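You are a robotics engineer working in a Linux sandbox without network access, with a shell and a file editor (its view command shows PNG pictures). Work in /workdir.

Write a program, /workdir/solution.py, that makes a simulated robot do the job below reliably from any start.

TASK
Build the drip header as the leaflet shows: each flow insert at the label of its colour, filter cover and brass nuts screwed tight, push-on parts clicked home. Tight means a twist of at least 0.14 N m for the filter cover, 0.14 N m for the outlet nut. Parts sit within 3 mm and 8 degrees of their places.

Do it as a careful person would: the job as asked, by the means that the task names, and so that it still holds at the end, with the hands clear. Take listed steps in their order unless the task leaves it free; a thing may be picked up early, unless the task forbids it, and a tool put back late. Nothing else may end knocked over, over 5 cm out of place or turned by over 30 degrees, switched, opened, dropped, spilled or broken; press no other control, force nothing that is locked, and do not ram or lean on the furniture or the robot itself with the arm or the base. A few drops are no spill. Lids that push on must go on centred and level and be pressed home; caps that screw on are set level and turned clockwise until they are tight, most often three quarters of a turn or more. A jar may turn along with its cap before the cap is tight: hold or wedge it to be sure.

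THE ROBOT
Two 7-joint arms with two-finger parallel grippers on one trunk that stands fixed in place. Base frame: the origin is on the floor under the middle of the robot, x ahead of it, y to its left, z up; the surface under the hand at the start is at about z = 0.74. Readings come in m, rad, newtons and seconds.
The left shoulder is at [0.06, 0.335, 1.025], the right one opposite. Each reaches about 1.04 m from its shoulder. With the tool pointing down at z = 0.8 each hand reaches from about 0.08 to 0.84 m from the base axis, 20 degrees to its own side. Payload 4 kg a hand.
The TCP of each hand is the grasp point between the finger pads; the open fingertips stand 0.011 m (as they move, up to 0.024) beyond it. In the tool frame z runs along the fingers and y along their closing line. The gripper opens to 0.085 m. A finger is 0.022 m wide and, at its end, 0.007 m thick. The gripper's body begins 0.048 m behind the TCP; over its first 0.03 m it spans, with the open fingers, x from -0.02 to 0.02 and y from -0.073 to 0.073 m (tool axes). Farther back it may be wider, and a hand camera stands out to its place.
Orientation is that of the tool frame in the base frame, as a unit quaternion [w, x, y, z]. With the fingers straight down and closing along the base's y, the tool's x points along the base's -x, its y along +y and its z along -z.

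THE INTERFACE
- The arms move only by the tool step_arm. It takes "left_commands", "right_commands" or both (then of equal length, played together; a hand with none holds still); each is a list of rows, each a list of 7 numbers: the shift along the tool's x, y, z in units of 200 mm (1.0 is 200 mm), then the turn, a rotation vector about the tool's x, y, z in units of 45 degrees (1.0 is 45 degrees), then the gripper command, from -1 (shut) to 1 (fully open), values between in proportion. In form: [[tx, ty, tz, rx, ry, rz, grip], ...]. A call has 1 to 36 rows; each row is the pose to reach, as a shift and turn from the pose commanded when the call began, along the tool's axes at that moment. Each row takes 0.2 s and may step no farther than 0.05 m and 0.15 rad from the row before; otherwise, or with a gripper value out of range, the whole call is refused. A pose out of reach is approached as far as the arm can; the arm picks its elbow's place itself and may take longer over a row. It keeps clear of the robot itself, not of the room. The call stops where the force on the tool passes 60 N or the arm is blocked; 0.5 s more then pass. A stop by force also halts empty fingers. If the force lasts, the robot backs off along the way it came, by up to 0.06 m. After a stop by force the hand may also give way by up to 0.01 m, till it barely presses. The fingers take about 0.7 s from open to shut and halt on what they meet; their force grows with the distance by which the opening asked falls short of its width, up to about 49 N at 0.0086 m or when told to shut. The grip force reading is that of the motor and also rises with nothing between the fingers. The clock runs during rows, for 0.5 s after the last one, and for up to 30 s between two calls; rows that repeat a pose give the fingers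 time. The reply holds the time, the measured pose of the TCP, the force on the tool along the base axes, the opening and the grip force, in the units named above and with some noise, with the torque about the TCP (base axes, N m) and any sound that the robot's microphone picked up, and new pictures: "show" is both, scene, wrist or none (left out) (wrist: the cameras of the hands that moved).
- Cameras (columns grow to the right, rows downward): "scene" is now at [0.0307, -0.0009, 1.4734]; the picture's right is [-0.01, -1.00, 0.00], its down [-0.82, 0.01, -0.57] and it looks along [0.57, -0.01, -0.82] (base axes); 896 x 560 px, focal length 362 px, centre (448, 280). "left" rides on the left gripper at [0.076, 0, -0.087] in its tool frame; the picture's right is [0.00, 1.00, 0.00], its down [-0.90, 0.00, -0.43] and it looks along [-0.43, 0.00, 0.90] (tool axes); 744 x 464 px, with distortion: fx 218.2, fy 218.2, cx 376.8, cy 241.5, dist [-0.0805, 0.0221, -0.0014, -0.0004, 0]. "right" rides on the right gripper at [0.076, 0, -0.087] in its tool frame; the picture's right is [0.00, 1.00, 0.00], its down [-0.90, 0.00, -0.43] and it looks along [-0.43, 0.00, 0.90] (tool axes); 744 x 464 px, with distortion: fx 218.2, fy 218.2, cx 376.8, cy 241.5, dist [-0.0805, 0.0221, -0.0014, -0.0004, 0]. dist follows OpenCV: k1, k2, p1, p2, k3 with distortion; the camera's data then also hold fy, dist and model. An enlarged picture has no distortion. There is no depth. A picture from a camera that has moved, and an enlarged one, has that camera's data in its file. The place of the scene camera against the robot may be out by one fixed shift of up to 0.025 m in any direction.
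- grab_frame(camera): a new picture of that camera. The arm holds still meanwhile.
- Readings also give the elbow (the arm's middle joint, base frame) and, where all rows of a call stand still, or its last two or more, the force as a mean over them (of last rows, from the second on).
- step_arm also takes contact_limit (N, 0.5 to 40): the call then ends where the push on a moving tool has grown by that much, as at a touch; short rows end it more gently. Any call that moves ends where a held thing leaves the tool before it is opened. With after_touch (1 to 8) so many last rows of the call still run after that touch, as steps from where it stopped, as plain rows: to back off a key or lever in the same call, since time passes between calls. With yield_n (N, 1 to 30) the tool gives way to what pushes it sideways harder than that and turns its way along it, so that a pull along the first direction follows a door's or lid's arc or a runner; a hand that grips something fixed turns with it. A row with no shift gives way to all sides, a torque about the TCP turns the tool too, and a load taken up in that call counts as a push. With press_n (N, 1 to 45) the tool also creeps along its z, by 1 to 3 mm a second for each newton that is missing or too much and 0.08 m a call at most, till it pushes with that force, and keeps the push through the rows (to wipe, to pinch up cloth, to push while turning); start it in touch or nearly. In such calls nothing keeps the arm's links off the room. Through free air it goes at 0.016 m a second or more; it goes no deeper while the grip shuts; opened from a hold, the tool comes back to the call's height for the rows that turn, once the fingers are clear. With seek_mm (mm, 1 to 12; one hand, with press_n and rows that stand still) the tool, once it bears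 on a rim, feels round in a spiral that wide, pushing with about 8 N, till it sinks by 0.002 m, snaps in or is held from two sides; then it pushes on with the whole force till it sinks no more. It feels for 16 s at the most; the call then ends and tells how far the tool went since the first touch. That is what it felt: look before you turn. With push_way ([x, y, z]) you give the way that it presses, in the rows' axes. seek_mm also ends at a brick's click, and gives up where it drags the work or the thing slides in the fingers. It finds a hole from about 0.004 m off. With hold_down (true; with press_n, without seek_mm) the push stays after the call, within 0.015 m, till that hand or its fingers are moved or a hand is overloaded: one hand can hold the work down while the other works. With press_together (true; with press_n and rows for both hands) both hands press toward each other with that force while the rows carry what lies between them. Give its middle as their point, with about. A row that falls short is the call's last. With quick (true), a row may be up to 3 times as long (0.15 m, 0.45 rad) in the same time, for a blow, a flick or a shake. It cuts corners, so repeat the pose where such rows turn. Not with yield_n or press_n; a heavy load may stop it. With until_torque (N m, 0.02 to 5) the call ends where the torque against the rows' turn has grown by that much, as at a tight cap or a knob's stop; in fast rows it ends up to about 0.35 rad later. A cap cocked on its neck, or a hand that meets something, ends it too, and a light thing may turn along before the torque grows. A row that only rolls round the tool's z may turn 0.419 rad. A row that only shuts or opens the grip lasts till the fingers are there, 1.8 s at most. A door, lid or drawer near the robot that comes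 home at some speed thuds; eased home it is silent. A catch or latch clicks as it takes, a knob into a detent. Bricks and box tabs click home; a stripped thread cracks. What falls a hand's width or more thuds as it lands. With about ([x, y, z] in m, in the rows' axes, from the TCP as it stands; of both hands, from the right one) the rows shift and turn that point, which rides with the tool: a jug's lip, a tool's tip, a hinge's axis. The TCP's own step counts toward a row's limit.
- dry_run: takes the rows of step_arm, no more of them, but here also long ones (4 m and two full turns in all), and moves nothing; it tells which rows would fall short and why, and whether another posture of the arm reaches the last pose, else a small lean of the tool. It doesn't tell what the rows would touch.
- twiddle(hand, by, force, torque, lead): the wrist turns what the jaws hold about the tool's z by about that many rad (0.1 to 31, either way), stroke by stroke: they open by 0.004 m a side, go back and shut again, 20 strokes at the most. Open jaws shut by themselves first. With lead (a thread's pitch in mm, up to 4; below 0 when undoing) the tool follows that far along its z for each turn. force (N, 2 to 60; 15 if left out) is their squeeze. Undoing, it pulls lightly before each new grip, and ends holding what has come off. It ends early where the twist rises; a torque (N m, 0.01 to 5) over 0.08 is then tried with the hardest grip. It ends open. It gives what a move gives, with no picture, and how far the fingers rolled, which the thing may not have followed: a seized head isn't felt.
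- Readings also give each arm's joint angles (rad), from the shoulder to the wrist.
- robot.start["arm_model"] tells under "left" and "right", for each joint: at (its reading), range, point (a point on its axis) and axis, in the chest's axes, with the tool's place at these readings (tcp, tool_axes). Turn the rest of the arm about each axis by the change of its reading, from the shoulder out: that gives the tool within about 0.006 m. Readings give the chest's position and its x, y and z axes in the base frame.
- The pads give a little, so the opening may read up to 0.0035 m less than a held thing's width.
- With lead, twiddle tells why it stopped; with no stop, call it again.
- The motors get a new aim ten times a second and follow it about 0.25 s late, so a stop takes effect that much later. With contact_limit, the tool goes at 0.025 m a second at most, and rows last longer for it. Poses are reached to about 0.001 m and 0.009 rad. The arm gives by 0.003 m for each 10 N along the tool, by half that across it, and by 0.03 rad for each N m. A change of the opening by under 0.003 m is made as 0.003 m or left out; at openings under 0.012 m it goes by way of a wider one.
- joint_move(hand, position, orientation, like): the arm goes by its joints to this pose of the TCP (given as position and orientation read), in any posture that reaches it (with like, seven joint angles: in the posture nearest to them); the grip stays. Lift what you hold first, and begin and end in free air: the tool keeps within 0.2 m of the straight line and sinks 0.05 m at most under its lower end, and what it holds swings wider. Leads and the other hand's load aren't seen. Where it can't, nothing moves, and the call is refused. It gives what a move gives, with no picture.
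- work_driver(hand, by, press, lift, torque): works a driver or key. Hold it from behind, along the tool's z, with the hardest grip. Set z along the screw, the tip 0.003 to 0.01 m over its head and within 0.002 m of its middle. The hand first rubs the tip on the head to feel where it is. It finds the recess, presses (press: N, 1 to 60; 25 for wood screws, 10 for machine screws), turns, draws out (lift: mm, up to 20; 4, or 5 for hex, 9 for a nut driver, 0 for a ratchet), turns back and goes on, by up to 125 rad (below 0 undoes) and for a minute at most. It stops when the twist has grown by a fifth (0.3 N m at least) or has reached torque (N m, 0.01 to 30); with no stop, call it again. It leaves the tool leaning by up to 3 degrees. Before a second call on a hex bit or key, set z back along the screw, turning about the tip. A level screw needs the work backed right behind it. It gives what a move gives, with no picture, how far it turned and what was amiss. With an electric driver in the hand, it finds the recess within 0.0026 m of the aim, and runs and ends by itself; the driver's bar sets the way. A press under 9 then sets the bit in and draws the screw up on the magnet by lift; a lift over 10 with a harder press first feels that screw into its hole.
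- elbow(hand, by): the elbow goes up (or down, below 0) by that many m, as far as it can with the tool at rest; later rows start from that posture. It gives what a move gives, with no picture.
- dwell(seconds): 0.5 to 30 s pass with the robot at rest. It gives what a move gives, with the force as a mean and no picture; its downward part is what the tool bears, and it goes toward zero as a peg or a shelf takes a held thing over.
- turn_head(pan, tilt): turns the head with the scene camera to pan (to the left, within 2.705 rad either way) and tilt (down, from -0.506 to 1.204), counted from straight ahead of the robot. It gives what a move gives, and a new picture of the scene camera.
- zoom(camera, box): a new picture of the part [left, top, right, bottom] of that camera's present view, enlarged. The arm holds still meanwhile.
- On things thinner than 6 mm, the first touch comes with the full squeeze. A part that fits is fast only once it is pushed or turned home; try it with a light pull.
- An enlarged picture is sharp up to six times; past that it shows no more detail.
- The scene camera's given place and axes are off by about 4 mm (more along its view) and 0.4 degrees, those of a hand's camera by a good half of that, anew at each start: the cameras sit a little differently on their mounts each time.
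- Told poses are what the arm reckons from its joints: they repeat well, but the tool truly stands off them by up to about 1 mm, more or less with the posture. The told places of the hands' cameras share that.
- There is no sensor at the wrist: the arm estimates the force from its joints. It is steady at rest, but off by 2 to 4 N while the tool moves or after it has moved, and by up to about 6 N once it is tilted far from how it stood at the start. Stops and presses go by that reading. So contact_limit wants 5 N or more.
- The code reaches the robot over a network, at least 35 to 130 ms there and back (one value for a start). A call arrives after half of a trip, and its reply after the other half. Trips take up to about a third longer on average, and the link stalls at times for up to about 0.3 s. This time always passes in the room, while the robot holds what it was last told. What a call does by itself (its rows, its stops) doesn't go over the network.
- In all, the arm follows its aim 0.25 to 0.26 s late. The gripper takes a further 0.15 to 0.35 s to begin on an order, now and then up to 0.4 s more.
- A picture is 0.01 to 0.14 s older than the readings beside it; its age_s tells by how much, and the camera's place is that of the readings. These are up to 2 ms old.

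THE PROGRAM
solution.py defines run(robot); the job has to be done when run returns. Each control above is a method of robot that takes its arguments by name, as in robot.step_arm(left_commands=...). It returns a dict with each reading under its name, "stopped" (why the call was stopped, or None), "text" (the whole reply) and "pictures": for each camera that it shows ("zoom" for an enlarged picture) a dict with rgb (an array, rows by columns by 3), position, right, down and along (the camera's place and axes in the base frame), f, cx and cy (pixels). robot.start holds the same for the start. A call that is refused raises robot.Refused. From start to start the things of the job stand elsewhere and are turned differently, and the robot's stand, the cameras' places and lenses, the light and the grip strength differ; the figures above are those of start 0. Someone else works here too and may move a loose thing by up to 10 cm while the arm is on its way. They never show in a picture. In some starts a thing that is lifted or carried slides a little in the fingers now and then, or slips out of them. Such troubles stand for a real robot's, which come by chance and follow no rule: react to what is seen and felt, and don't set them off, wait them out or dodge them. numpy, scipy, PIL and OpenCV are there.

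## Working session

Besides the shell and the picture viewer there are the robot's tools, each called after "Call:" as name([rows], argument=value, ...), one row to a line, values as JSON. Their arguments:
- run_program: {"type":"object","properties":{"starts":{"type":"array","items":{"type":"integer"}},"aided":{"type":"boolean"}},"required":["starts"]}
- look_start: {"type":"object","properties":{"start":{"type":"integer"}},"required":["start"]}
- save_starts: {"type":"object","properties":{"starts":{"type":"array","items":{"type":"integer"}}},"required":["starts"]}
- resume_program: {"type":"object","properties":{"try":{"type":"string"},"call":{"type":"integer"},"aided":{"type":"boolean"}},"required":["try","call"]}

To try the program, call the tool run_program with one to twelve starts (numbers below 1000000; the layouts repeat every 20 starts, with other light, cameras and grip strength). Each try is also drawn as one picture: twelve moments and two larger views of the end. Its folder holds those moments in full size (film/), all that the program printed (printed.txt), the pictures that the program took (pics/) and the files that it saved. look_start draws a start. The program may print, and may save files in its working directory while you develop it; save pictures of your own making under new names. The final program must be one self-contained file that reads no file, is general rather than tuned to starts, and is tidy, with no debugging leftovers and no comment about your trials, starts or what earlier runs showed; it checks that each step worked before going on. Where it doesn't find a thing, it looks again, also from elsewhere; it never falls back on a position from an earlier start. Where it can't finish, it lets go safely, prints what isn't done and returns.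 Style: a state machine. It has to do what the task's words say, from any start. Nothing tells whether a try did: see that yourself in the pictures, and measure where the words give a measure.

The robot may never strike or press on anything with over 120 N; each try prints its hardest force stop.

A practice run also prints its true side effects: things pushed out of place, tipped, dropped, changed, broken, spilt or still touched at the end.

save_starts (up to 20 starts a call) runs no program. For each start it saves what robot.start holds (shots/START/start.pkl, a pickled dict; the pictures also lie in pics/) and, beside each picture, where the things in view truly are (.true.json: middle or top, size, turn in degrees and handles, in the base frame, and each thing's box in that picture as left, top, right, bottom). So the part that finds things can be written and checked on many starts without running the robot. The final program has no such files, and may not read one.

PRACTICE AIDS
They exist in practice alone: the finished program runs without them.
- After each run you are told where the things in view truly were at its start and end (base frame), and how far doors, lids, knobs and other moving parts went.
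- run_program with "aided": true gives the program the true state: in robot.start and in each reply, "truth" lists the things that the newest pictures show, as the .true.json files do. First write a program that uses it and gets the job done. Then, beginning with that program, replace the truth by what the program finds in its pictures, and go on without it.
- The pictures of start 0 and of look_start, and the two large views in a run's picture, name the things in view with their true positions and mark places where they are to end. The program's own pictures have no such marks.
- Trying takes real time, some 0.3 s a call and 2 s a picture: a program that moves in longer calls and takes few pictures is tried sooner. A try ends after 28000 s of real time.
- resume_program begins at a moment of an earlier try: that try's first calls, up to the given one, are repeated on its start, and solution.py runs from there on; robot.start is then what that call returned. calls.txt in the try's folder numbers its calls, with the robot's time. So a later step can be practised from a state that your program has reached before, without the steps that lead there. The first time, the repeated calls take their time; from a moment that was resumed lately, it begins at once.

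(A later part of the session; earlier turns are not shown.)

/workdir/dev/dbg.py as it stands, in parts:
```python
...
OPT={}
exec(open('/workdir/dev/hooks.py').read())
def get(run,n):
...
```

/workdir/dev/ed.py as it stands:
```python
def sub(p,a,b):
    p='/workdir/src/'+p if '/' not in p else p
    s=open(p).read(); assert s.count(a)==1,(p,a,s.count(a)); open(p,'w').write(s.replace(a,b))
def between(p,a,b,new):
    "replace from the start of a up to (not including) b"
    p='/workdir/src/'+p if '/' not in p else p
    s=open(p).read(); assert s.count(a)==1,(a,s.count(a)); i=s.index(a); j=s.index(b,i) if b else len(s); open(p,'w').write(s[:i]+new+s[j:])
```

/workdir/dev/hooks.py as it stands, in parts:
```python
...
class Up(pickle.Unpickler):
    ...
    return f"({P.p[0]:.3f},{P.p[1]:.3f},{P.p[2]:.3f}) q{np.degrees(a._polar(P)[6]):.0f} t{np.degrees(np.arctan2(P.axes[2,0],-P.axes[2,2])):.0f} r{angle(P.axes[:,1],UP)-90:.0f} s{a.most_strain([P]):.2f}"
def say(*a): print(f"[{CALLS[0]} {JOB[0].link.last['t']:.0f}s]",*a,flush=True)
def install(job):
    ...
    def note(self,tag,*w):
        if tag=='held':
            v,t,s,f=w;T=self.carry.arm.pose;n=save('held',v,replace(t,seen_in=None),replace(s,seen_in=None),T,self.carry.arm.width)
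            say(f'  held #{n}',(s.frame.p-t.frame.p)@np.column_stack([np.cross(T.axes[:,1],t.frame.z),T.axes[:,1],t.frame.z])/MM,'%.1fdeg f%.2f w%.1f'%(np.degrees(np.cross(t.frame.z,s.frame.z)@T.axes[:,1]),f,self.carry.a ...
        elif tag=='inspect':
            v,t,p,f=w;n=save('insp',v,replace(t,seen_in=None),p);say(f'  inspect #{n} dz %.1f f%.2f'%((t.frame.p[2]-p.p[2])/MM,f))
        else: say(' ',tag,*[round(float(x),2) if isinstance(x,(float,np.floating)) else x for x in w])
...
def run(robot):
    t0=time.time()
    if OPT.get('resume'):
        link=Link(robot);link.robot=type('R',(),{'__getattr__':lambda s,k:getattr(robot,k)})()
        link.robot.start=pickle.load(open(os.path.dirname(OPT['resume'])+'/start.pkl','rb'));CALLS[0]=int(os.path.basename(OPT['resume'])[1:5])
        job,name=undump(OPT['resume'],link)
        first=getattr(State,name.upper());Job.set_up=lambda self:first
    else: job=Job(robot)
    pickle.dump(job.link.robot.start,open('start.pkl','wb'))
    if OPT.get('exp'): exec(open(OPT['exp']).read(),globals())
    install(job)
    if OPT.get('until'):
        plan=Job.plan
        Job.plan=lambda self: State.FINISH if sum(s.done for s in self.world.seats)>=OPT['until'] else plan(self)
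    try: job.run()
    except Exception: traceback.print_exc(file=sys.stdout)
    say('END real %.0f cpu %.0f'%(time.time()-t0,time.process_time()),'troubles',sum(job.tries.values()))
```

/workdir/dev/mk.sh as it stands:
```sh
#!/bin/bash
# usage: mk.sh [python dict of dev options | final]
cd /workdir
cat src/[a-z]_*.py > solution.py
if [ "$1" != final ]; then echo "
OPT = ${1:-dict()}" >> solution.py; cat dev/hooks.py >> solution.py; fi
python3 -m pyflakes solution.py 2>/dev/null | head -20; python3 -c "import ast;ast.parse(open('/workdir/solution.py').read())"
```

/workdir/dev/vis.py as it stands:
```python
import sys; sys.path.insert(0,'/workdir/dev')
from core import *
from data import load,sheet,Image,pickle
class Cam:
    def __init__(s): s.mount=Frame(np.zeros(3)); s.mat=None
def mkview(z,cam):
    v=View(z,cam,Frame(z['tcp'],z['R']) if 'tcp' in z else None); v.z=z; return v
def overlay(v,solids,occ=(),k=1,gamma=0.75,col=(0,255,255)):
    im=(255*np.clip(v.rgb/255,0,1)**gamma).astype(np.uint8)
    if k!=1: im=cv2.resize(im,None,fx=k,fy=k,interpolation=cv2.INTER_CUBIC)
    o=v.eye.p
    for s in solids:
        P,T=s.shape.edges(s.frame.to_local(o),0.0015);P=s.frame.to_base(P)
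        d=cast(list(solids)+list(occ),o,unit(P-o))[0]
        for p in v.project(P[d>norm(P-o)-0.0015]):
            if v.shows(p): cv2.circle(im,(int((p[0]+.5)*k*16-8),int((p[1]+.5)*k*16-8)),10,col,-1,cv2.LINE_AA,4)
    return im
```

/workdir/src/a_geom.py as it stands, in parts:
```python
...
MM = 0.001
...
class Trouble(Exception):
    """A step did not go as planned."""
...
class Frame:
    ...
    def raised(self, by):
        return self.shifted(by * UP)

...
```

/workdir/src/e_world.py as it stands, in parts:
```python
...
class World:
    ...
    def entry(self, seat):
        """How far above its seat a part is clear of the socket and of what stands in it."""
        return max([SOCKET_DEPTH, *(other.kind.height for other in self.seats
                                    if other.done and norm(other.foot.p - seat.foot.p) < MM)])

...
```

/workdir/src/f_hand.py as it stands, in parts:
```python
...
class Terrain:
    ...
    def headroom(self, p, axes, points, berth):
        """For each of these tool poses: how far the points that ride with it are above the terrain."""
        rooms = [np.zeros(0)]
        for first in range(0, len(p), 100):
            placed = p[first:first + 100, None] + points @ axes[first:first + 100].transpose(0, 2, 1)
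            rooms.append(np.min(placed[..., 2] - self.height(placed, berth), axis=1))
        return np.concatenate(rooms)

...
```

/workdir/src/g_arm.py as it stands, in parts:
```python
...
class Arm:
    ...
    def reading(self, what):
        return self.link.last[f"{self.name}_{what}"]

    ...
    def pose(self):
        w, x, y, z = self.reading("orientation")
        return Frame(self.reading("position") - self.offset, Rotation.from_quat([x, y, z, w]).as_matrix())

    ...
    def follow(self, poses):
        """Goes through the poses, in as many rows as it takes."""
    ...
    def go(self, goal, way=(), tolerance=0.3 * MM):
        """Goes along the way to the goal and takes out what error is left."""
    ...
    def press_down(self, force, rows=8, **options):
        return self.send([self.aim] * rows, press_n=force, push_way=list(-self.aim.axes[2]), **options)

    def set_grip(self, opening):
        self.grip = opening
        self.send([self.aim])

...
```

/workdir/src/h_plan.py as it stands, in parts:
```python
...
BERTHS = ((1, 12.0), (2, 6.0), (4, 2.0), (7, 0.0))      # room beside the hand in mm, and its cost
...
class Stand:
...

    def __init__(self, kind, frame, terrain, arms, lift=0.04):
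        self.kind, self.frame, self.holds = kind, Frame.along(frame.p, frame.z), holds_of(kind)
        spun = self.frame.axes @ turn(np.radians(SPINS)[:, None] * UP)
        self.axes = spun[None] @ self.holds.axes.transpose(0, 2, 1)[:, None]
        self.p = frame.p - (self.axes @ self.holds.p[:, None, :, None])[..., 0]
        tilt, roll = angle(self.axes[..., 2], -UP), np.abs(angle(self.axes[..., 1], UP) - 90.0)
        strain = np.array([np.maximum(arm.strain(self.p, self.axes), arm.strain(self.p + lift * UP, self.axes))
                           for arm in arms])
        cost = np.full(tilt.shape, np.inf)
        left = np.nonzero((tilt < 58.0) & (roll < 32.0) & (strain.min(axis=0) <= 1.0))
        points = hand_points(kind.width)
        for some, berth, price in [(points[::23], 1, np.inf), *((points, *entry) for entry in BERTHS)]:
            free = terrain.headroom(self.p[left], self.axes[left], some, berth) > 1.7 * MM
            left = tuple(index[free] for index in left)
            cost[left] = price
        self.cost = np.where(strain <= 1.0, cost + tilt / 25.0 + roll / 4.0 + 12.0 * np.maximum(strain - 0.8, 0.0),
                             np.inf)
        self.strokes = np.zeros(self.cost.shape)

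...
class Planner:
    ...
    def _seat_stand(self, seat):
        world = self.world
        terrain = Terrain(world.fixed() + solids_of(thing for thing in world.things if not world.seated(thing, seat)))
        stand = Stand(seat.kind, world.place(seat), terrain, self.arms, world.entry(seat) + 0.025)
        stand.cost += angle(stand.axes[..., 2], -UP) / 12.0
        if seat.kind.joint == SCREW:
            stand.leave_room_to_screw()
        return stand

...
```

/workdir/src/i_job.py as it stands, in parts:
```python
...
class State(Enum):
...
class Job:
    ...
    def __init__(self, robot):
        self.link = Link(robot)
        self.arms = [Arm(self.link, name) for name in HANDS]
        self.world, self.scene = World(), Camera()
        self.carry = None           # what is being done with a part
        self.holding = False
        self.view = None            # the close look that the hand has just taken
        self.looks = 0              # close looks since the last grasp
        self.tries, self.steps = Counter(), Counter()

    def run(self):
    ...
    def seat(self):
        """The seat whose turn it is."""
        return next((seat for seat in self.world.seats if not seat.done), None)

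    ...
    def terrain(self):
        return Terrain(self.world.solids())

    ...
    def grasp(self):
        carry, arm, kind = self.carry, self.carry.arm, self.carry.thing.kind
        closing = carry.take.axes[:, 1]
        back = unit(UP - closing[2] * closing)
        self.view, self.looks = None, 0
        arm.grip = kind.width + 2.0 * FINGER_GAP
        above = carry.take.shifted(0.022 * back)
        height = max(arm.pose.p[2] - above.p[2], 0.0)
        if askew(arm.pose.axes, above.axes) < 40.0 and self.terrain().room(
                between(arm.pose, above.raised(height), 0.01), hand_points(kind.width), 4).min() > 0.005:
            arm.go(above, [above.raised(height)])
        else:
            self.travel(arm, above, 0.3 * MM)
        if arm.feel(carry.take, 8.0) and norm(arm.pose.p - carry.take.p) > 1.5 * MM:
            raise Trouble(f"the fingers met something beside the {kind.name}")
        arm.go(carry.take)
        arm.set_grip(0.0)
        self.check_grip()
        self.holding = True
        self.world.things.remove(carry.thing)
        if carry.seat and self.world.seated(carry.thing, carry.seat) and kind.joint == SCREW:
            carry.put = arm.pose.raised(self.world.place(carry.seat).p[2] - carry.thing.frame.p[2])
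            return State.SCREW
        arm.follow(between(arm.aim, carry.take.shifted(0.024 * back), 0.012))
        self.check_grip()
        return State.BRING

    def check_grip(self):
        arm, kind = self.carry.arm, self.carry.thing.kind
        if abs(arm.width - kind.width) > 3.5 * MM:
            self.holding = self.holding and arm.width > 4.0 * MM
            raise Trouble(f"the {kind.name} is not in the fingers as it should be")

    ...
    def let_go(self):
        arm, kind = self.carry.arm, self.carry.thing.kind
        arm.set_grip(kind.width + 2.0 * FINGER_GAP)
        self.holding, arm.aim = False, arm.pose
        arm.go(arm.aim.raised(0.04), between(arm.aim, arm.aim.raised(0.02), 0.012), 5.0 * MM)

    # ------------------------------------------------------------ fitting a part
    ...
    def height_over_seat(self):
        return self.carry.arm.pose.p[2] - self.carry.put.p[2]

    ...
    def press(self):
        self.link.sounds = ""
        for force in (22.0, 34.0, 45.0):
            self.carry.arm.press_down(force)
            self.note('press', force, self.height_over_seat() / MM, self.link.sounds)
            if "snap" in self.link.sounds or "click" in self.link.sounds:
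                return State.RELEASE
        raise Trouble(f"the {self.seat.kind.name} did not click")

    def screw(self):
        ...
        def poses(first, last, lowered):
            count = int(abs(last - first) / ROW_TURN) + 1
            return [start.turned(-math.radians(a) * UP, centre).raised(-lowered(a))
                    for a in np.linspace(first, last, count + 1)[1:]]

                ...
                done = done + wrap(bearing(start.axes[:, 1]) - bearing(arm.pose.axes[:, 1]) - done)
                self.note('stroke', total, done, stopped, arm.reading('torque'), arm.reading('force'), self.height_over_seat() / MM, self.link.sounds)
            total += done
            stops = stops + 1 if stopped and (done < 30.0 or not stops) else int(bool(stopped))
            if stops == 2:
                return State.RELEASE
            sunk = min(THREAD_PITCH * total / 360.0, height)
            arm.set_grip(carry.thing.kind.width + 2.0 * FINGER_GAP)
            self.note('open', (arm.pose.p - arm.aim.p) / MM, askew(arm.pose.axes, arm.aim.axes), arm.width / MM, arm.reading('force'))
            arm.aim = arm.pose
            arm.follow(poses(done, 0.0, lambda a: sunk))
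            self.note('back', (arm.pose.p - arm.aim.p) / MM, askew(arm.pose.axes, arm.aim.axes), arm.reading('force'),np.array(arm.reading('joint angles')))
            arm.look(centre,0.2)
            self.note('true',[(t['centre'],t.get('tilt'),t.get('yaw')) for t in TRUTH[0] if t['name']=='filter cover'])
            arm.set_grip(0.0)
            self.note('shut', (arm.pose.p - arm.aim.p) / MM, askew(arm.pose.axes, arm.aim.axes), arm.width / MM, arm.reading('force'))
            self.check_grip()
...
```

```bash
cd /workdir/dev && cat ba.py ba3.py; python3 dbg.py 011_start0 3 6 9 11 15 17 19 32 35
```

```text
from calh import *
def model_ba(build,P,free,items,iters=4,spacing=2*MM,spans=(4,2,1,1),prior=3.0,verbose=True):
    """items: list of dict(view,frame,twists,others)"""
    P=dict(P); P0=dict(P)
    for it in range(iters):
        S=build(P); SS=[build({**P,k:P[k]+1e-3}) for k in free]
        A=np.eye(len(free))/prior**2; b=-np.array([P[k]-P0[k] for k in free])/prior**2; qs=[];rs=[]
        for I in items:
            v=I['view']; I['frame'],q=fit(S,I['frame'],I['twists'],[v],I.get('others',()),span=I.get('span',1.5*MM),spacing=spacing); I['span']=1.5*MM; I['q']=q; qs.append(q)
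            if q<I.get('qmin',0.3): continue
            pl=[s.carried(I['frame']) for s in S]; t=Trace(v,pl,I.get('others',()),spans[it]*MM,spacing)
            base=t._edge_points(pl,spacing)[0]; keep=v.shows(v.project(base),3.0); J=[]
            for S2 in SS:
                p2=t._edge_points([s.carried(I['frame']) for s in S2],spacing)[0]
                J.append(dot(v.project(p2[keep][t.source])-t.pixels,t.normals)*1e3 if len(p2)==len(base) else np.zeros(len(t.points)))
            J=np.array(J).T; K=t.rates(I['twists'],t.points.mean(0))
            tg,h=t.pull(np.zeros(len(J)),spans[it]*MM/2.5); h=h/1.5
            rs.append(np.sqrt((h*tg**2).sum()/h.sum()))
            KK=np.linalg.inv((K.T*h)@K+np.eye(K.shape[1])); JK=(J.T*h)@K
            A+=(J.T*h)@J-JK@KK@JK.T; b+=(J.T*h)@tg-JK@KK@((K.T*h)@tg)
        d=np.linalg.solve(A,b)
        for k,x in zip(free,d): P[k]+=x
        if verbose: print(it,'q',np.round(np.percentile(qs,[5,50]),2),'rms',round(np.mean(rs),2),'step',np.abs(d).max().round(2),flush=True)
    sd=np.sqrt(np.diag(np.linalg.inv(A)))
    print(' '.join(f"{k}={P[k]:.2f}"+('?' if s>0.15 else '') for k,s in zip(free,sd)))
    return P
def cal(s,h):
    p,R,mp,mR,mat=pickle.load(open(f'/workdir/dev/cal_{s}_{h}.pkl','rb')); c=Camera(); c.mount=Frame(mp,mR); c.mat=mat; return c,Frame(p,R)
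STARTS=[0,1,2,4,5,7,8,9,12,14,16,17,18,19]
if __name__=='__main__':
    items=[]
    for s in STARTS[:8]:
        L,T=load(s)
        for h in HANDS:
            c,H=cal(s,h)
            for z in [z for z in L if z['hand']==h and z['tag']=='board'][(s%2)::2]:
                items.append(dict(view=mk(z,c),frame=H,twists=freedom(np.eye(3)*.0003,np.eye(3)*.002)))
    L=pickle.load(open('/workdir/runs/005_start0/log.pkl','rb'))
    for z in L:
        if z['tag'].startswith('hdr'):
            c,H=cal(0,z['hand']); items.append(dict(view=mk(z,c),frame=H,twists=freedom(np.eye(3)*.0007,np.eye(3)*.003)))
    free=[k for k in HP if k not in('bz','ov2','s_ch')]
    P=model_ba(header,HP,free,items,iters=5,spans=(5,3,2,1,1),spacing=3*MM)
    pickle.dump(P,open('hp.pkl','wb'))
from det import *
def rack(n):
    def b(P):
        p=type('P',(),P)
        xs=[-p.h2,-p.h1,p.h1,p.h2] if n==4 else [-p.h1,p.h1]
        return [Solid(Block((-p.l,-p.w,0),(p.l,p.w,p.h),WOOD),spot(0,0))]+[Solid(Lathe((p.h,p.r,DEEP),(p.h+.1,p.r,DEEP),(p.h+.1,0)),spot(x,0)) for x in xs]
    return b
for name,n,P in(('long rack',4,dict(l=90,w=18,h=22,h1=22.5,h2=67.5,r=7)),('short rack',2,dict(l=54,w=22,h=22,h1=30,r=6.2))):
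    items=[]
    for s in STARTS:
        L,T=load(s);th=pickle.load(open(f'w{s}.pkl','rb'))[0];F=[Frame(p,R) for k,p,R in th if k==name][0];C={h:cal(s,h) for h in HANDS}
        for z in L:
            if z['hand']!='scene' and z['tag']!='fingers':
                c,H=C[z['hand']];v=mk(z,c)
                if v.shows(v.project(F.p),60): items.append(dict(view=v,frame=F.raised(H.p[2]-.74),twists=freedom([(.003,0,0),(0,.003,0),(0,0,.0001)],[.02*UP]),span=4*MM))
    print(len(items));model_ba(rack(n),P,list(P),items[::len(items)//30+1],iters=5,spans=(5,3,2,1,1))
```

View /workdir/dev/o.png

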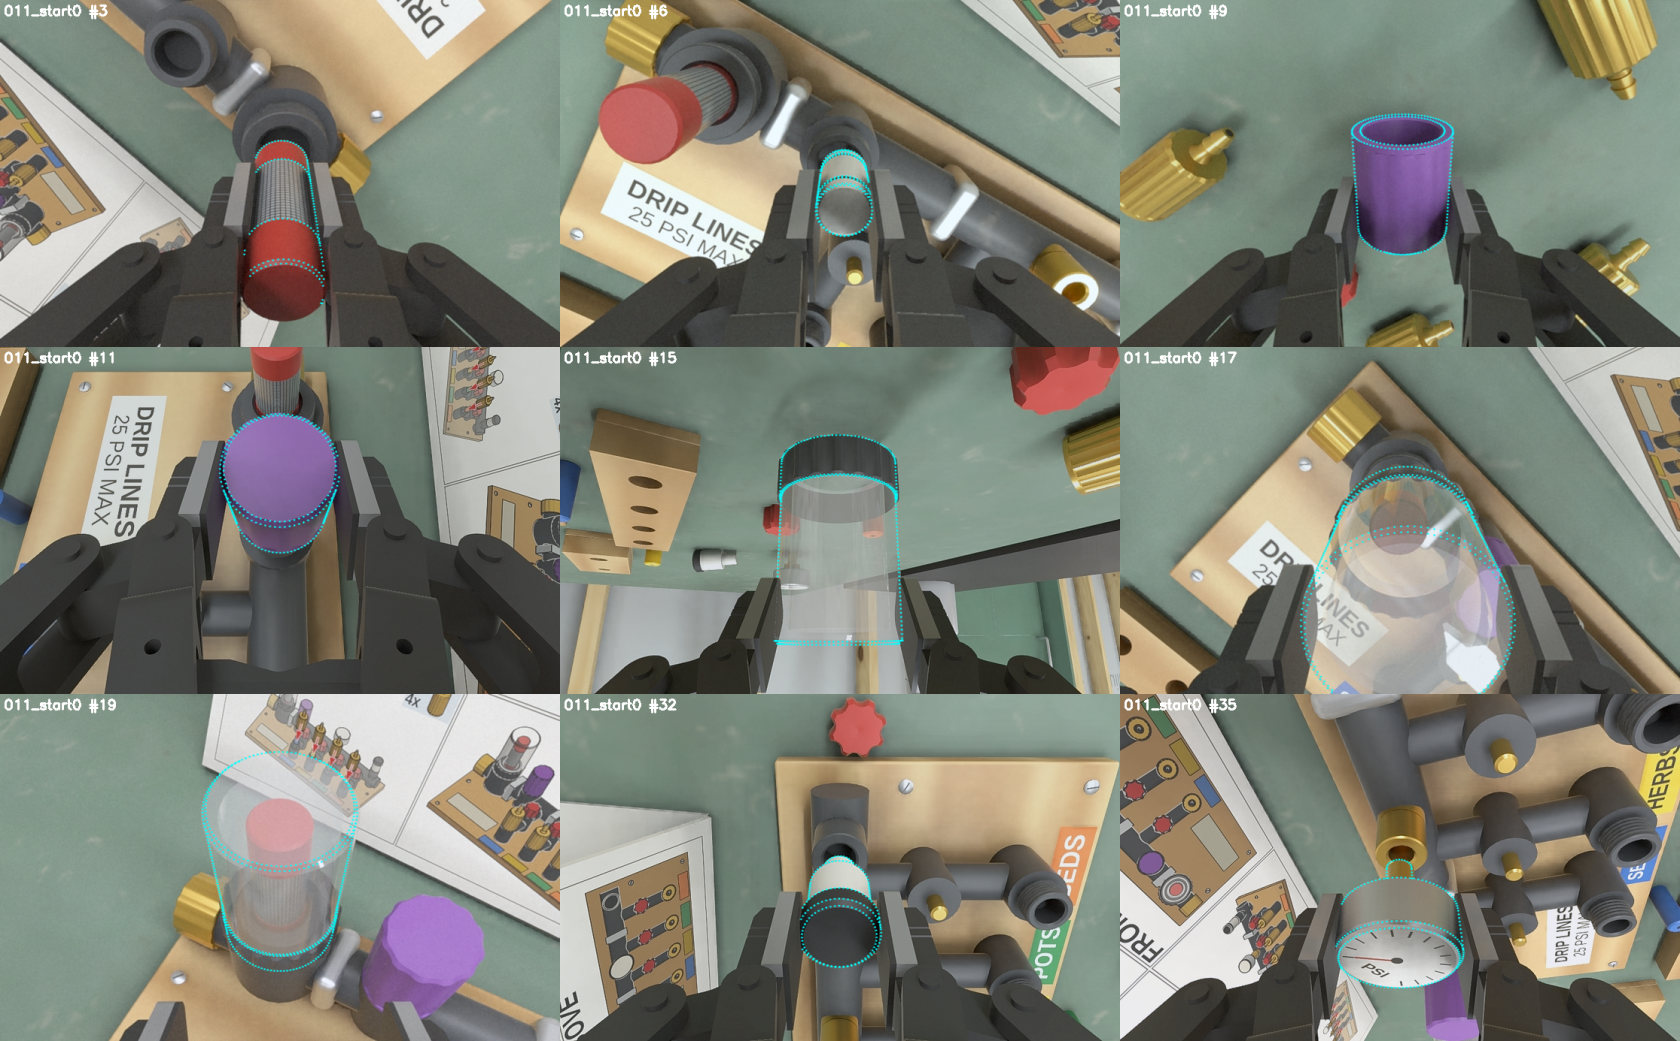

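```bash
cd /workdir/dev && python3 - <<'EOF'
from ed import *
between('i_job.py',"            self.note('open', (arm.pose.p","            self.check_grip()\n        raise","""            back = poses(done, 0.0, lambda a: sunk)
            arm.go(back[-1], back[:-1], 1.3 * MM)
            arm.set_grip(0.0)
""")
sub('i_job.py','''            if "snap" in self.link.sounds or "click" in self.link.sounds:
                return State.RELEASE
        raise Trouble(f"the {self.seat.kind.name} did not click")
''','''            if self.link.sounds:
                break
        self.carry.arm.ease_off()
        self.note('eased', self.carry.arm.reading('force'), self.height_over_seat() / MM)
        if "snap" not in self.link.sounds and "click" not in self.link.sounds:
            raise Trouble(f"the {self.seat.kind.name} did not click")
        return State.RELEASE
''')
sub('i_job.py','for force in (22.0, 34.0, 45.0):','for force in (25.0, 36.0, 45.0):')
sub('i_job.py','''        self.holding, arm.aim = False, arm.pose
        arm.go(arm.aim.raised(0.04), between(arm.aim, arm.aim.raised(0.02), 0.012), 5.0 * MM)
''','''        self.holding = False
        arm.follow([*between(arm.aim, arm.aim.raised(0.02), 0.012), *[arm.aim.raised(0.04)] * 2])
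        self.note('letgo', (arm.pose.p - arm.aim.p) / MM)
        arm.aim = arm.pose
''')
sub('g_arm.py','''    def set_grip(self''','''    def ease_off(self):
        """Takes back a push, which would otherwise stay in the commanded pose."""
        self.press_down(2.0, rows=10)

    def set_grip(self''')
between('h_plan.py',"        for some, berth, price in","        self.cost = np.where","""        for some, berth, price in [(points[::23], 1, np.inf), *((points, *entry) for entry in BERTHS)]:
            room = terrain.headroom(self.p[left], self.axes[left], some, berth) - slack
            left = tuple(index[room > 1.7 * MM] for index in left)
            cost[left] = np.minimum(cost[left], price + np.maximum(4.0 - room[room > 1.7 * MM] / MM, 0.0))
""")
sub('h_plan.py','terrain, arms, lift=0.04):','terrain, arms, lift=0.04, slack=0.0):')
sub('h_plan.py','world.entry(seat) + 0.025)','world.entry(seat) + 0.025, 2.5 * MM)')
sub('/workdir/dev/hooks.py','''def say(*a): print(f"[{CALLS[0]} {JOB[0].link.last['t']:.0f}s]",*a,flush=True)''','''import builtins
def say(*a):
    with open('log.txt','a') as h: builtins.print(f"[{CALLS[0]} {JOB[0].link.last['t']:.0f}s]",*a,file=h)
def print(*a,**k):
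    say('!!',*a);builtins.print(*[str(x)[:110] for x in a],flush=True)''')
sub('/workdir/dev/hooks.py',"""    except Exception: traceback.print_exc(file=sys.stdout)
    say('END""","""    except Exception: say(traceback.format_exc());print('CRASH',traceback.format_exc()[-100:])
    print('END""")
EOF
./mk.sh "dict()"
```

```text
(no output)
```

Call:
run_program(starts=[0,1,2,3,4,5], aided=true)

```text
start 0: the program ran to its end; ended at 1579 s after 910 calls; force stops 0; side effects: none; picture: runs/015_start0/film.png
truly, at the start (base frame, m): filter screen middle [0.664, 0.255, 0.773], turned -122.0 degrees; pressure cartridge middle [0.47, 0.168, 0.758], turned 96.0 degrees; blue flow insert middle [0.568, 0.079, 0.756], turned 79.0 degrees; yellow flow insert middle [0.519, 0.197, 0.756], turned -106.0 degrees; green flow insert middle [0.559, -0.029, 0.756], turned -41.0 degrees; orange flow insert middle [0.404, 0.02, 0.756], turned 162.0 degrees; filter cover middle [0.438, 0.377, 0.763], turned -8.0 degrees; cartridge cap middle [0.675, 0.44, 0.757], turned -65.0 degrees; pressure gauge middle [0.379, 0.215, 0.76], turned 136.0 degrees; air vent middle [0.457, 0.248, 0.751], turned 131.0 degrees; valve handwheel middle [0.439, 0.088, 0.748], turned -2.0 degrees; valve handwheel middle [0.729, -0.304, 0.748], turned 3.0 degrees; valve handwheel middle [0.713, -0.231, 0.748], turned -169.0 degrees; valve handwheel middle [0.416, -0.101, 0.748], turned 69.0 degrees; outlet nut middle [0.515, -0.116, 0.754], turned -11.0 degrees; outlet nut middle [0.35, -0.102, 0.754], turned -9.0 degrees
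truly, at the end (base frame, m): filter screen middle [0.723, 0.12, 0.825], turned -15.0 degrees; pressure cartridge middle [0.722, 0.059, 0.808], turned -102.0 degrees; blue flow insert middle [0.41, -0.03, 0.756], turned -150.0 degrees; yellow flow insert middle [0.519, 0.197, 0.756], turned -106.0 degrees; green flow insert middle [0.43, -0.119, 0.756], turned 77.0 degrees; orange flow insert middle [0.39, 0.025, 0.756], turned 0.0 degrees; filter cover middle [0.722, 0.12, 0.829], turned -15.0 degrees; cartridge cap middle [0.722, 0.06, 0.811], turned -179.0 degrees; pressure gauge middle [0.722, -0.065, 0.809], turned 22.0 degrees; air vent middle [0.722, -0.185, 0.811], turned 75.0 degrees; valve handwheel middle [0.489, 0.018, 0.748], turned 81.0 degrees; valve handwheel middle [0.676, -0.035, 0.796], turned -132.0 degrees; valve handwheel middle [0.676, -0.095, 0.796], turned -43.0 degrees; valve handwheel middle [0.676, 0.025, 0.796], turned 174.0 degrees; outlet nut middle [0.515, -0.116, 0.754], turned -11.0 degrees; outlet nut middle [0.35, -0.102, 0.754], turned -9.0 degrees
BRING: the left arm was stopped: stopped in row 7 (left hand): the held thing left the tool; the commanded pos
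RECOVER: the handwheel did not touch the mat
SET_DOWN: the orange flow insert did not touch the mat
Not done: handwheel (click home), blue flow insert (drop in), yellow flow insert (drop in), green flow insert 
END real 1284 cpu 135 troubles 2

start 1: the program ran to its end; ended at 1863 s after 977 calls; force stops 0; side effects: none; picture: runs/015_start1/film.png
truly, at the start (base frame, m): filter screen middle [0.413, -0.043, 0.773], turned 92.0 degrees; pressure cartridge middle [0.39, 0.034, 0.758], turned 32.0 degrees; blue flow insert middle [0.462, 0.028, 0.756], turned -163.0 degrees; yellow flow insert middle [0.584, 0.252, 0.756], turned -70.0 degrees; green flow insert middle [0.488, -0.023, 0.756], turned 117.0 degrees; orange flow insert middle [0.538, 0.191, 0.762], turned -87.0 degrees; filter cover middle [0.403, 0.145, 0.763], turned -147.0 degrees; cartridge cap middle [0.461, 0.293, 0.757], turned -131.0 degrees; pressure gauge middle [0.588, 0.437, 0.76], turned -171.0 degrees; air vent middle [0.371, 0.264, 0.751], turned 148.0 degrees; valve handwheel middle [0.35, -0.093, 0.748], turned -37.0 degrees; valve handwheel middle [0.557, 0.003, 0.748], turned -34.0 degrees; valve handwheel middle [0.67, -0.323, 0.748], turned -170.0 degrees; valve handwheel middle [0.499, -0.137, 0.748], turned -102.0 degrees; outlet nut middle [0.562, -0.114, 0.754], turned 31.0 degrees; outlet nut middle [0.505, -0.216, 0.754], turned 56.0 degrees
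truly, at the end (base frame, m): filter screen middle [0.722, 0.17, 0.825], turned -163.0 degrees; pressure cartridge middle [0.722, 0.11, 0.808], turned 62.0 degrees; blue flow insert middle [0.624, 0.075, 0.8], turned -148.0 degrees; yellow flow insert middle [0.624, 0.014, 0.8], turned 35.0 degrees; green flow insert middle [0.624, -0.045, 0.8], turned 102.0 degrees; orange flow insert middle [0.624, -0.105, 0.8], turned -72.0 degrees; filter cover middle [0.722, 0.17, 0.829], turned 136.0 degrees; cartridge cap middle [0.722, 0.11, 0.811], turned 150.0 degrees; pressure gauge middle [0.722, -0.015, 0.809], turned 54.0 degrees; air vent middle [0.722, -0.135, 0.811], turned 104.0 degrees; valve handwheel middle [0.676, -0.105, 0.796], turned -54.0 degrees; valve handwheel middle [0.676, 0.075, 0.796], turned -5.0 degrees; valve handwheel middle [0.676, -0.046, 0.798], turned 138.0 degrees; valve handwheel middle [0.676, 0.015, 0.796], turned 155.0 degrees; outlet nut middle [0.624, -0.105, 0.812], turned -118.0 degrees; outlet nut middle [0.624, 0.075, 0.812], turned 33.0 degrees
GRASP: the brass nut is not in the fingers as it should be
The drip header is built.
END real 1526 cpu 92 troubles 1

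start 2: the program ran to its end; ended at 1818 s after 982 calls; force stops 0; side effects: none; picture: runs/015_start2/film.png
truly, at the start (base frame, m): filter screen middle [0.487, 0.328, 0.773], turned 162.0 degrees; pressure cartridge middle [0.586, 0.281, 0.758], turned -62.0 degrees; blue flow insert middle [0.528, 0.128, 0.762], turned -90.0 degrees; yellow flow insert middle [0.485, 0.199, 0.756], turned -93.0 degrees; green flow insert middle [0.564, -0.056, 0.756], turned -74.0 degrees; orange flow insert middle [0.569, 0.183, 0.756], turned 107.0 degrees; filter cover middle [0.421, 0.401, 0.763], turned 45.0 degrees; cartridge cap middle [0.403, 0.181, 0.757], turned -97.0 degrees; pressure gauge middle [0.599, 0.387, 0.755], turned -72.0 degrees; air vent middle [0.454, 0.238, 0.752], turned -75.0 degrees; valve handwheel middle [0.561, -0.142, 0.748], turned 63.0 degrees; valve handwheel middle [0.474, 0.055, 0.748], turned -56.0 degrees; valve handwheel middle [0.422, -0.058, 0.748], turned 0.0 degrees; valve handwheel middle [0.508, -0.313, 0.748], turned 177.0 degrees; outlet nut middle [0.511, -0.014, 0.754], turned 139.0 degrees; outlet nut middle [0.654, -0.248, 0.754], turned 85.0 degrees
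truly, at the end (base frame, m): filter screen middle [0.722, 0.17, 0.825], turned -93.0 degrees; pressure cartridge middle [0.722, 0.109, 0.808], turned -31.0 degrees; blue flow insert middle [0.625, 0.075, 0.8], turned 15.0 degrees; yellow flow insert middle [0.624, 0.015, 0.8], turned -63.0 degrees; green flow insert middle [0.624, -0.045, 0.8], turned -90.0 degrees; orange flow insert middle [0.624, -0.105, 0.8], turned 137.0 degrees; filter cover middle [0.722, 0.17, 0.829], turned 155.0 degrees; cartridge cap middle [0.722, 0.11, 0.811], turned 180.0 degrees; pressure gauge middle [0.722, -0.015, 0.809], turned -42.0 degrees; air vent middle [0.722, -0.135, 0.811], turned 75.0 degrees; valve handwheel middle [0.676, -0.105, 0.796], turned 170.0 degrees; valve handwheel middle [0.676, 0.075, 0.796], turned -26.0 degrees; valve handwheel middle [0.676, 0.015, 0.796], turned -98.0 degrees; valve handwheel middle [0.676, -0.045, 0.796], turned 137.0 degrees; outlet nut middle [0.624, 0.075, 0.812], turned -133.0 degrees; outlet nut middle [0.624, -0.105, 0.812], turned -101.0 degrees
SET_DOWN: the brass nut did not touch the mat
The drip header is built.
END real 1542 cpu 88 troubles 1

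start 3: the program ran to its end; ended at 1695 s after 889 calls; force stops 0; side effects: none; picture: runs/015_start3/film.png
truly, at the start (base frame, m): filter screen middle [0.393, 0.222, 0.773], turned -132.0 degrees; pressure cartridge middle [0.417, -0.014, 0.758], turned -87.0 degrees; blue flow insert middle [0.456, 0.092, 0.756], turned -40.0 degrees; yellow flow insert middle [0.485, 0.295, 0.756], turned -84.0 degrees; green flow insert middle [0.376, 0.05, 0.756], turned -170.0 degrees; orange flow insert middle [0.462, 0.215, 0.756], turned -108.0 degrees; filter cover middle [0.313, 0.221, 0.763], turned 76.0 degrees; cartridge cap middle [0.661, 0.254, 0.757], turned -158.0 degrees; pressure gauge middle [0.693, 0.329, 0.76], turned -20.0 degrees; air vent middle [0.406, 0.355, 0.751], turned 162.0 degrees; valve handwheel middle [0.471, -0.138, 0.748], turned -74.0 degrees; valve handwheel middle [0.548, -0.081, 0.748], turned -63.0 degrees; valve handwheel middle [0.675, -0.198, 0.748], turned 68.0 degrees; valve handwheel middle [0.349, -0.087, 0.748], turned 84.0 degrees; outlet nut middle [0.494, -0.015, 0.754], turned 48.0 degrees; outlet nut middle [0.532, -0.146, 0.768], turned -104.0 degrees
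truly, at the end (base frame, m): filter screen middle [0.723, 0.17, 0.825], turned -28.0 degrees; pressure cartridge middle [0.722, 0.11, 0.808], turned 171.0 degrees; blue flow insert middle [0.624, 0.075, 0.8], turned 65.0 degrees; yellow flow insert middle [0.624, 0.015, 0.8], turned -84.0 degrees; green flow insert middle [0.624, -0.045, 0.8], turned 174.0 degrees; orange flow insert middle [0.624, -0.105, 0.8], turned -79.0 degrees; filter cover middle [0.722, 0.17, 0.829], turned 144.0 degrees; cartridge cap middle [0.722, 0.11, 0.811], turned 150.0 degrees; pressure gauge middle [0.722, -0.015, 0.809], turned -139.0 degrees; air vent middle [0.722, -0.135, 0.811], turned 120.0 degrees; valve handwheel middle [0.676, 0.015, 0.796], turned -179.0 degrees; valve handwheel middle [0.676, 0.075, 0.796], turned -43.0 degrees; valve handwheel middle [0.676, -0.045, 0.796], turned 26.0 degrees; valve handwheel middle [0.676, -0.105, 0.796], turned 71.0 degrees; outlet nut middle [0.624, -0.045, 0.812], turned 66.0 degrees; outlet nut middle [0.624, 0.075, 0.812], turned -87.0 degrees
INSERT: the pressure cartridge did not go into its socket
INSERT: the pressure cartridge did not go into its socket
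The drip header is built.
END real 1431 cpu 84 troubles 2

start 4: the program ran to its end; ended at 1033 s after 546 calls; force stops 0; side effects: none; picture: runs/015_start4/film.png
truly, at the start (base frame, m): filter screen middle [0.52, -0.067, 0.773], turned 57.0 degrees; pressure cartridge middle [0.579, -0.189, 0.758], turned 3.0 degrees; blue flow insert middle [0.563, -0.102, 0.756], turned 33.0 degrees; yellow flow insert middle [0.508, 0.024, 0.756], turned 130.0 degrees; green flow insert middle [0.597, -0.071, 0.756], turned -123.0 degrees; orange flow insert middle [0.634, 0.158, 0.746], turned 3.0 degrees; filter cover middle [0.447, 0.23, 0.763], turned 126.0 degrees; cartridge cap middle [0.461, -0.171, 0.757], turned 20.0 degrees; pressure gauge middle [0.734, 0.232, 0.76], turned -20.0 degrees; air vent middle [0.523, 0.212, 0.752], turned 121.0 degrees; valve handwheel middle [0.533, -0.22, 0.748], turned 80.0 degrees; valve handwheel middle [0.473, -0.295, 0.748], turned 158.0 degrees; valve handwheel middle [0.605, -0.117, 0.748], turned 24.0 degrees; valve handwheel middle [0.418, -0.375, 0.748], turned -34.0 degrees; outlet nut middle [0.58, -0.249, 0.754], turned -180.0 degrees; outlet nut middle [0.697, -0.296, 0.754], turned -133.0 degrees
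truly, at the end (base frame, m): filter screen middle [0.772, 0.07, 0.825], turned 117.0 degrees; pressure cartridge middle [0.772, 0.009, 0.808], turned 123.0 degrees; blue flow insert middle [0.563, -0.102, 0.756], turned 33.0 degrees; yellow flow insert middle [0.508, 0.024, 0.756], turned 130.0 degrees; green flow insert middle [0.597, -0.071, 0.756], turned -123.0 degrees; orange flow insert middle [0.634, 0.158, 0.746], turned 3.0 degrees; filter cover middle [0.421, -0.221, 0.776], turned -46.0 degrees; cartridge cap middle [0.772, 0.01, 0.811], turned 165.0 degrees; pressure gauge middle [0.734, 0.232, 0.76], turned -20.0 degrees; air vent middle [0.523, 0.212, 0.752], turned 121.0 degrees; valve handwheel middle [0.533, -0.22, 0.748], turned 80.0 degrees; valve handwheel middle [0.473, -0.295, 0.748], turned 158.0 degrees; valve handwheel middle [0.605, -0.117, 0.748], turned 24.0 degrees; valve handwheel middle [0.418, -0.375, 0.748], turned -34.0 degrees; outlet nut middle [0.58, -0.249, 0.754], turned -180.0 degrees; outlet nut middle [0.697, -0.296, 0.754], turned -133.0 degrees
Not done: filter cover (screw tight), air vent (click home), pressure gauge (click home), handwheel (click hom
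END real 832 cpu 107 troubles 0

start 5: the program ran to its end; ended at 873 s after 494 calls; force stops 0; side effects: none; picture: runs/015_start5/film.png
truly, at the start (base frame, m): filter screen middle [0.694, 0.366, 0.773], turned 156.0 degrees; pressure cartridge middle [0.507, 0.438, 0.758], turned -58.0 degrees; blue flow insert middle [0.492, 0.17, 0.762], turned -110.0 degrees; yellow flow insert middle [0.642, 0.341, 0.756], turned 42.0 degrees; green flow insert middle [0.526, 0.063, 0.756], turned -158.0 degrees; orange flow insert middle [0.506, 0.212, 0.762], turned -110.0 degrees; filter cover middle [0.405, 0.442, 0.763], turned -84.0 degrees; cartridge cap middle [0.496, -0.005, 0.757], turned 141.0 degrees; pressure gauge middle [0.353, 0.137, 0.76], turned -117.0 degrees; air vent middle [0.581, 0.521, 0.751], turned 131.0 degrees; valve handwheel middle [0.688, -0.168, 0.748], turned -86.0 degrees; valve handwheel middle [0.305, -0.073, 0.748], turned -155.0 degrees; valve handwheel middle [0.312, -0.285, 0.748], turned -167.0 degrees; valve handwheel middle [0.459, -0.241, 0.748], turned 81.0 degrees; outlet nut middle [0.429, 0.015, 0.768], turned -62.0 degrees; outlet nut middle [0.58, -0.204, 0.754], turned -102.0 degrees
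truly, at the end (base frame, m): filter screen middle [0.722, 0.219, 0.825], turned 107.0 degrees; pressure cartridge middle [0.722, 0.159, 0.808], turned -75.0 degrees; blue flow insert middle [0.492, 0.17, 0.762], turned -110.0 degrees; yellow flow insert middle [0.642, 0.341, 0.756], turned 42.0 degrees; green flow insert middle [0.526, 0.063, 0.756], turned -158.0 degrees; orange flow insert middle [0.506, 0.212, 0.762], turned -110.0 degrees; filter cover middle [0.722, 0.22, 0.829], turned 17.0 degrees; cartridge cap middle [0.722, 0.16, 0.811], turned 150.0 degrees; pressure gauge middle [0.722, 0.035, 0.809], turned 156.0 degrees; air vent middle [0.722, -0.085, 0.811], turned -76.0 degrees; valve handwheel middle [0.676, 0.065, 0.798], turned -168.0 degrees; valve handwheel middle [0.676, 0.005, 0.796], turned -6.0 degrees; valve handwheel middle [0.424, -0.226, 0.748], turned -162.0 degrees; valve handwheel middle [0.676, 0.125, 0.796], turned -129.0 degrees; outlet nut middle [0.429, 0.015, 0.768], turned -62.0 degrees; outlet nut middle [0.58, -0.204, 0.754], turned -102.0 degrees
INSERT: the handwheel did not go into its socket
BRING: the right arm was stopped: stopped in row 9 (right hand): the held thing left the tool; the commanded p
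PLAN: there is no way to take the handwheel
PLAN: there is no way to take the handwheel
PLAN: there is no way to take the handwheel
PLAN: there is no way to take the handwheel
PLAN: there is no way to take the handwheel
PLAN: there is no way to take the handwheel
Not done: handwheel (click home), blue flow insert (drop in), yellow flow insert (drop in), green flow insert 
END real 778 cpu 83 troubles 8
```

```bash
cd /workdir; grep -n -A28 "GRASP handwheel" runs/015_start0/log.txt | cut -c1-200 | grep -v "letgo\|eased\|  seat" | sed -n '1,200p' | awk '/!!/{f=1} f' | head -50; echo ----; grep GRASP runs/015_start4/log.txt | cut -c1-170 | head -12; echo ----; tail -42 runs/015_start5/log.txt | cut -c1-200 | head -30
```

```text
100-[348 675s] !! BRING: the left arm was stopped: stopped in row 7 (left hand): the held thing left the tool; the commanded pose is now the measured one
101-[348 675s] RECOVER
102-[354 683s] !! RECOVER: the handwheel did not touch the mat
103-[362 696s] SURVEY
104-[366 696s]   update #31 13 -> 14 new ['handwheel[490.  18. 748.]l180']
105-[368 709s]   update #32 14 -> 14
106:[368 709s] GRASP handwheel left lean 0  looks 1 (0.417,-0.103,0.771) q156 t0 r0 s0.93 -> (0.677,0.024,0.819) q237 t0 r0 s0.59 seat 
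107-[385 732s]   held #33 [ 2.5   0.36 -1.49] -2.2deg f0.83 w26.0
109-[390 739s]   touch True 0.15
110-[391 741s]   heard snap
111-[391 741s]   press 25.0 -1.65 snap
115-[396 749s]   inspect #34 dz -1.1 f0.88
116-[399 763s]   update #35 13 -> 13
117:[399 763s] GRASP handwheel right lean 0  looks 1 (0.730,-0.303,0.771) q252 t0 r0 s0.44 -> (0.676,-0.036,0.819) q94 t0 r0 s0.58 seat 
118-[417 789s]   held #36 [ 2.56 -0.84 -0.44] -2.6deg f0.84 w26.0
120-[420 793s]   touch True 8.58
121-[421 796s]   heard snap
122-[421 796s]   press 25.0 -1.42 snap
126-[426 804s]   inspect #37 dz -0.9 f0.92
127-[428 808s]   update #38 12 -> 12
128:[428 808s] GRASP handwheel right lean 0  looks 1 (0.714,-0.233,0.771) q81 t0 r0 s0.66 -> (0.676,-0.096,0.819) q189 t0 r0 s0.48 seat 
129-[445 832s]   held #39 [ 1.96 -0.01 -3.03] -1.5deg f0.83 w26.9
131-[450 838s]   touch True 8.27
132-[451 840s]   press 25.0 -2.23 
133-[452 842s]   heard snap
134-[452 842s]   press 36.0 -8.53 snap
138-[457 852s]   inspect #40 dz -1.5 f0.91
139-[459 860s]   update #41 11 -> 11
140-[459 860s] GRASP green flow insert right lean 0  looks 1 (0.560,-0.030,0.778) q149 t0 r0 s0.60 -> (0.440,-0.050,0.778) q68 t0 r0 s0.83 mat 
141-[471 880s] SET_DOWN
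142-[472 880s]   held #42 [ 2.13 -0.86 -0.04] -1.5deg f0.63 w12.8
143-[477 886s]   down -0.15
145-[481 892s]   update #43 11 -> 11
146-[481 892s] GRASP green flow insert right lean 0  looks 1 (0.440,-0.050,0.778) q68 t0 r0 s0.83 -> (0.430,-0.120,0.778) q270 t0 r0 s0.93 mat 
147-[494 916s] SET_DOWN
148-[495 916s]   held #44 [ 0.87  0.72 -1.93] -1.0deg f0.59 w12.8
149-[500 922s]   down -1.28
151-[504 930s]   update #45 11 -> 11
152-[504 930s] GRASP orange flow insert right lean 0  looks 1 (0.404,0.020,0.778) q254 t0 r0 s0.84 -> (0.440,-0.050,0.778) q68 t0 r0 s0.83 mat 
153-[516 953s] SET_DOWN
154-[517 953s]   held #46 [ 1.65 -0.81 -0.15] -0.6deg f0.83 w12.4
155-[522 959s]   down -0.83
----
[43 106s] GRASP filter screen left lean 0  looks 1 (0.518,-0.059,0.792) q136 t10 r0 s0.76 -> (0.764,0.072,0.845) q186 t10 r0 s0.75 seat 
[70 155s] GRASP pressure cartridge left lean 0  looks 1 (0.581,-0.182,0.785) q104 t20 r0 s0.70 -> (0.764,0.008,0.835) q230 t20 r0 s0.69 seat 
[98 208s] GRASP cartridge cap right lean 91  looks 1 (0.467,-0.187,0.771) q150 t-41 r-0 s0.64 -> (0.768,-0.003,0.830) q282 t50 r0 s0.81 seat 
[135 271s] GRASP filter cover left lean 92  looks 1 (0.461,0.241,0.775) q201 t-47 r-0 s0.71 -> (0.429,-0.211,0.793) q60 t45 r0 s0.83 mat 
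[158 306s] GRASP filter cover left lean 180  looks 1 (0.427,-0.213,0.777) q57 t50 r0 s0.86 -> (0.450,0.140,0.777) q210 t-40 r0 s0.52 mat 
[186 363s] GRASP filter cover left lean 87  looks 2 (0.471,0.161,0.778) q210 t-42 r-0 s0.52 -> (0.429,-0.211,0.811) q62 t45 r0 s0.82 mat 
[207 396s] GRASP filter cover left lean 180  looks 1 (0.427,-0.213,0.777) q57 t50 r0 s0.86 -> (0.450,0.145,0.777) q210 t-40 r0 s0.52 mat 
[231 450s] GRASP filter cover left lean 87  looks 2 (0.466,0.162,0.777) q208 t-47 r-0 s0.59 -> (0.428,-0.212,0.805) q65 t40 r0 s0.79 mat 
[254 485s] GRASP filter cover left lean 180  looks 1 (0.429,-0.213,0.777) q57 t50 r0 s0.86 -> (0.450,0.145,0.777) q210 t-40 r0 s0.52 mat 
[282 541s] GRASP filter cover left lean 88  looks 2 (0.466,0.162,0.776) q208 t-48 r-0 s0.60 -> (0.428,-0.212,0.805) q65 t40 r0 s0.79 mat 
[305 576s] GRASP filter cover left lean 180  looks 1 (0.428,-0.211,0.777) q56 t50 r0 s0.86 -> (0.450,0.145,0.777) q210 t-40 r0 s0.52 mat 
[332 632s] GRASP filter cover left lean 87  looks 2 (0.467,0.161,0.776) q208 t-47 r-0 s0.60 -> (0.428,-0.212,0.805) q65 t40 r0 s0.79 mat 
----
[433 782s]   seat [ 0.44 -0.13 -0.25] 0.74
[438 789s]   touch True 0.03
[439 791s]   press 25.0 -1.27 
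[440 793s]   heard snap
[440 793s]   press 36.0 -24.07 snap
[441 796s]   eased [9.6, -2.0, 1.4] -24.17
[443 799s]   letgo [-4.2 -0.5 -2.9]
[445 803s]   seat [ 0.42  0.21 -0.13] 0.62
[445 803s]   inspect #40 dz -1.1 f0.91
[449 817s]   update #41 11 -> 11
[449 817s] GRASP handwheel right lean 0  looks 1 (0.319,-0.284,0.770) q176 t-20 r0 s0.79 -> (0.679,-0.062,0.818) q108 t-20 r0 s0.68 seat 
[461 832s] !! BRING: the right arm was stopped: stopped in row 9 (right hand): the held thing left the tool; the commanded pose is now the measured one
[461 832s] RECOVER
[467 841s]   down -4.06
[469 844s]   letgo [-0.1 -0.3  0.3]
[470 848s] SURVEY
[474 848s]   update #42 11 -> 11 lost ['handwheel'] new ['handwheel[ 423. -225.  748.]l180']
[474 848s] !! PLAN: there is no way to take the handwheel
[474 848s] RECOVER
[474 848s] SURVEY
[478 848s]   update #43 11 -> 11
[478 848s] !! PLAN: there is no way to take the handwheel
[478 848s] RECOVER
[478 848s] SURVEY
[482 848s]   update #44 11 -> 11
[482 848s] !! PLAN: there is no way to take the handwheel
[482 848s] RECOVER
[482 848s] SURVEY
[486 848s]   update #45 11 -> 11
[486 848s] !! PLAN: there is no way to take the handwheel
```

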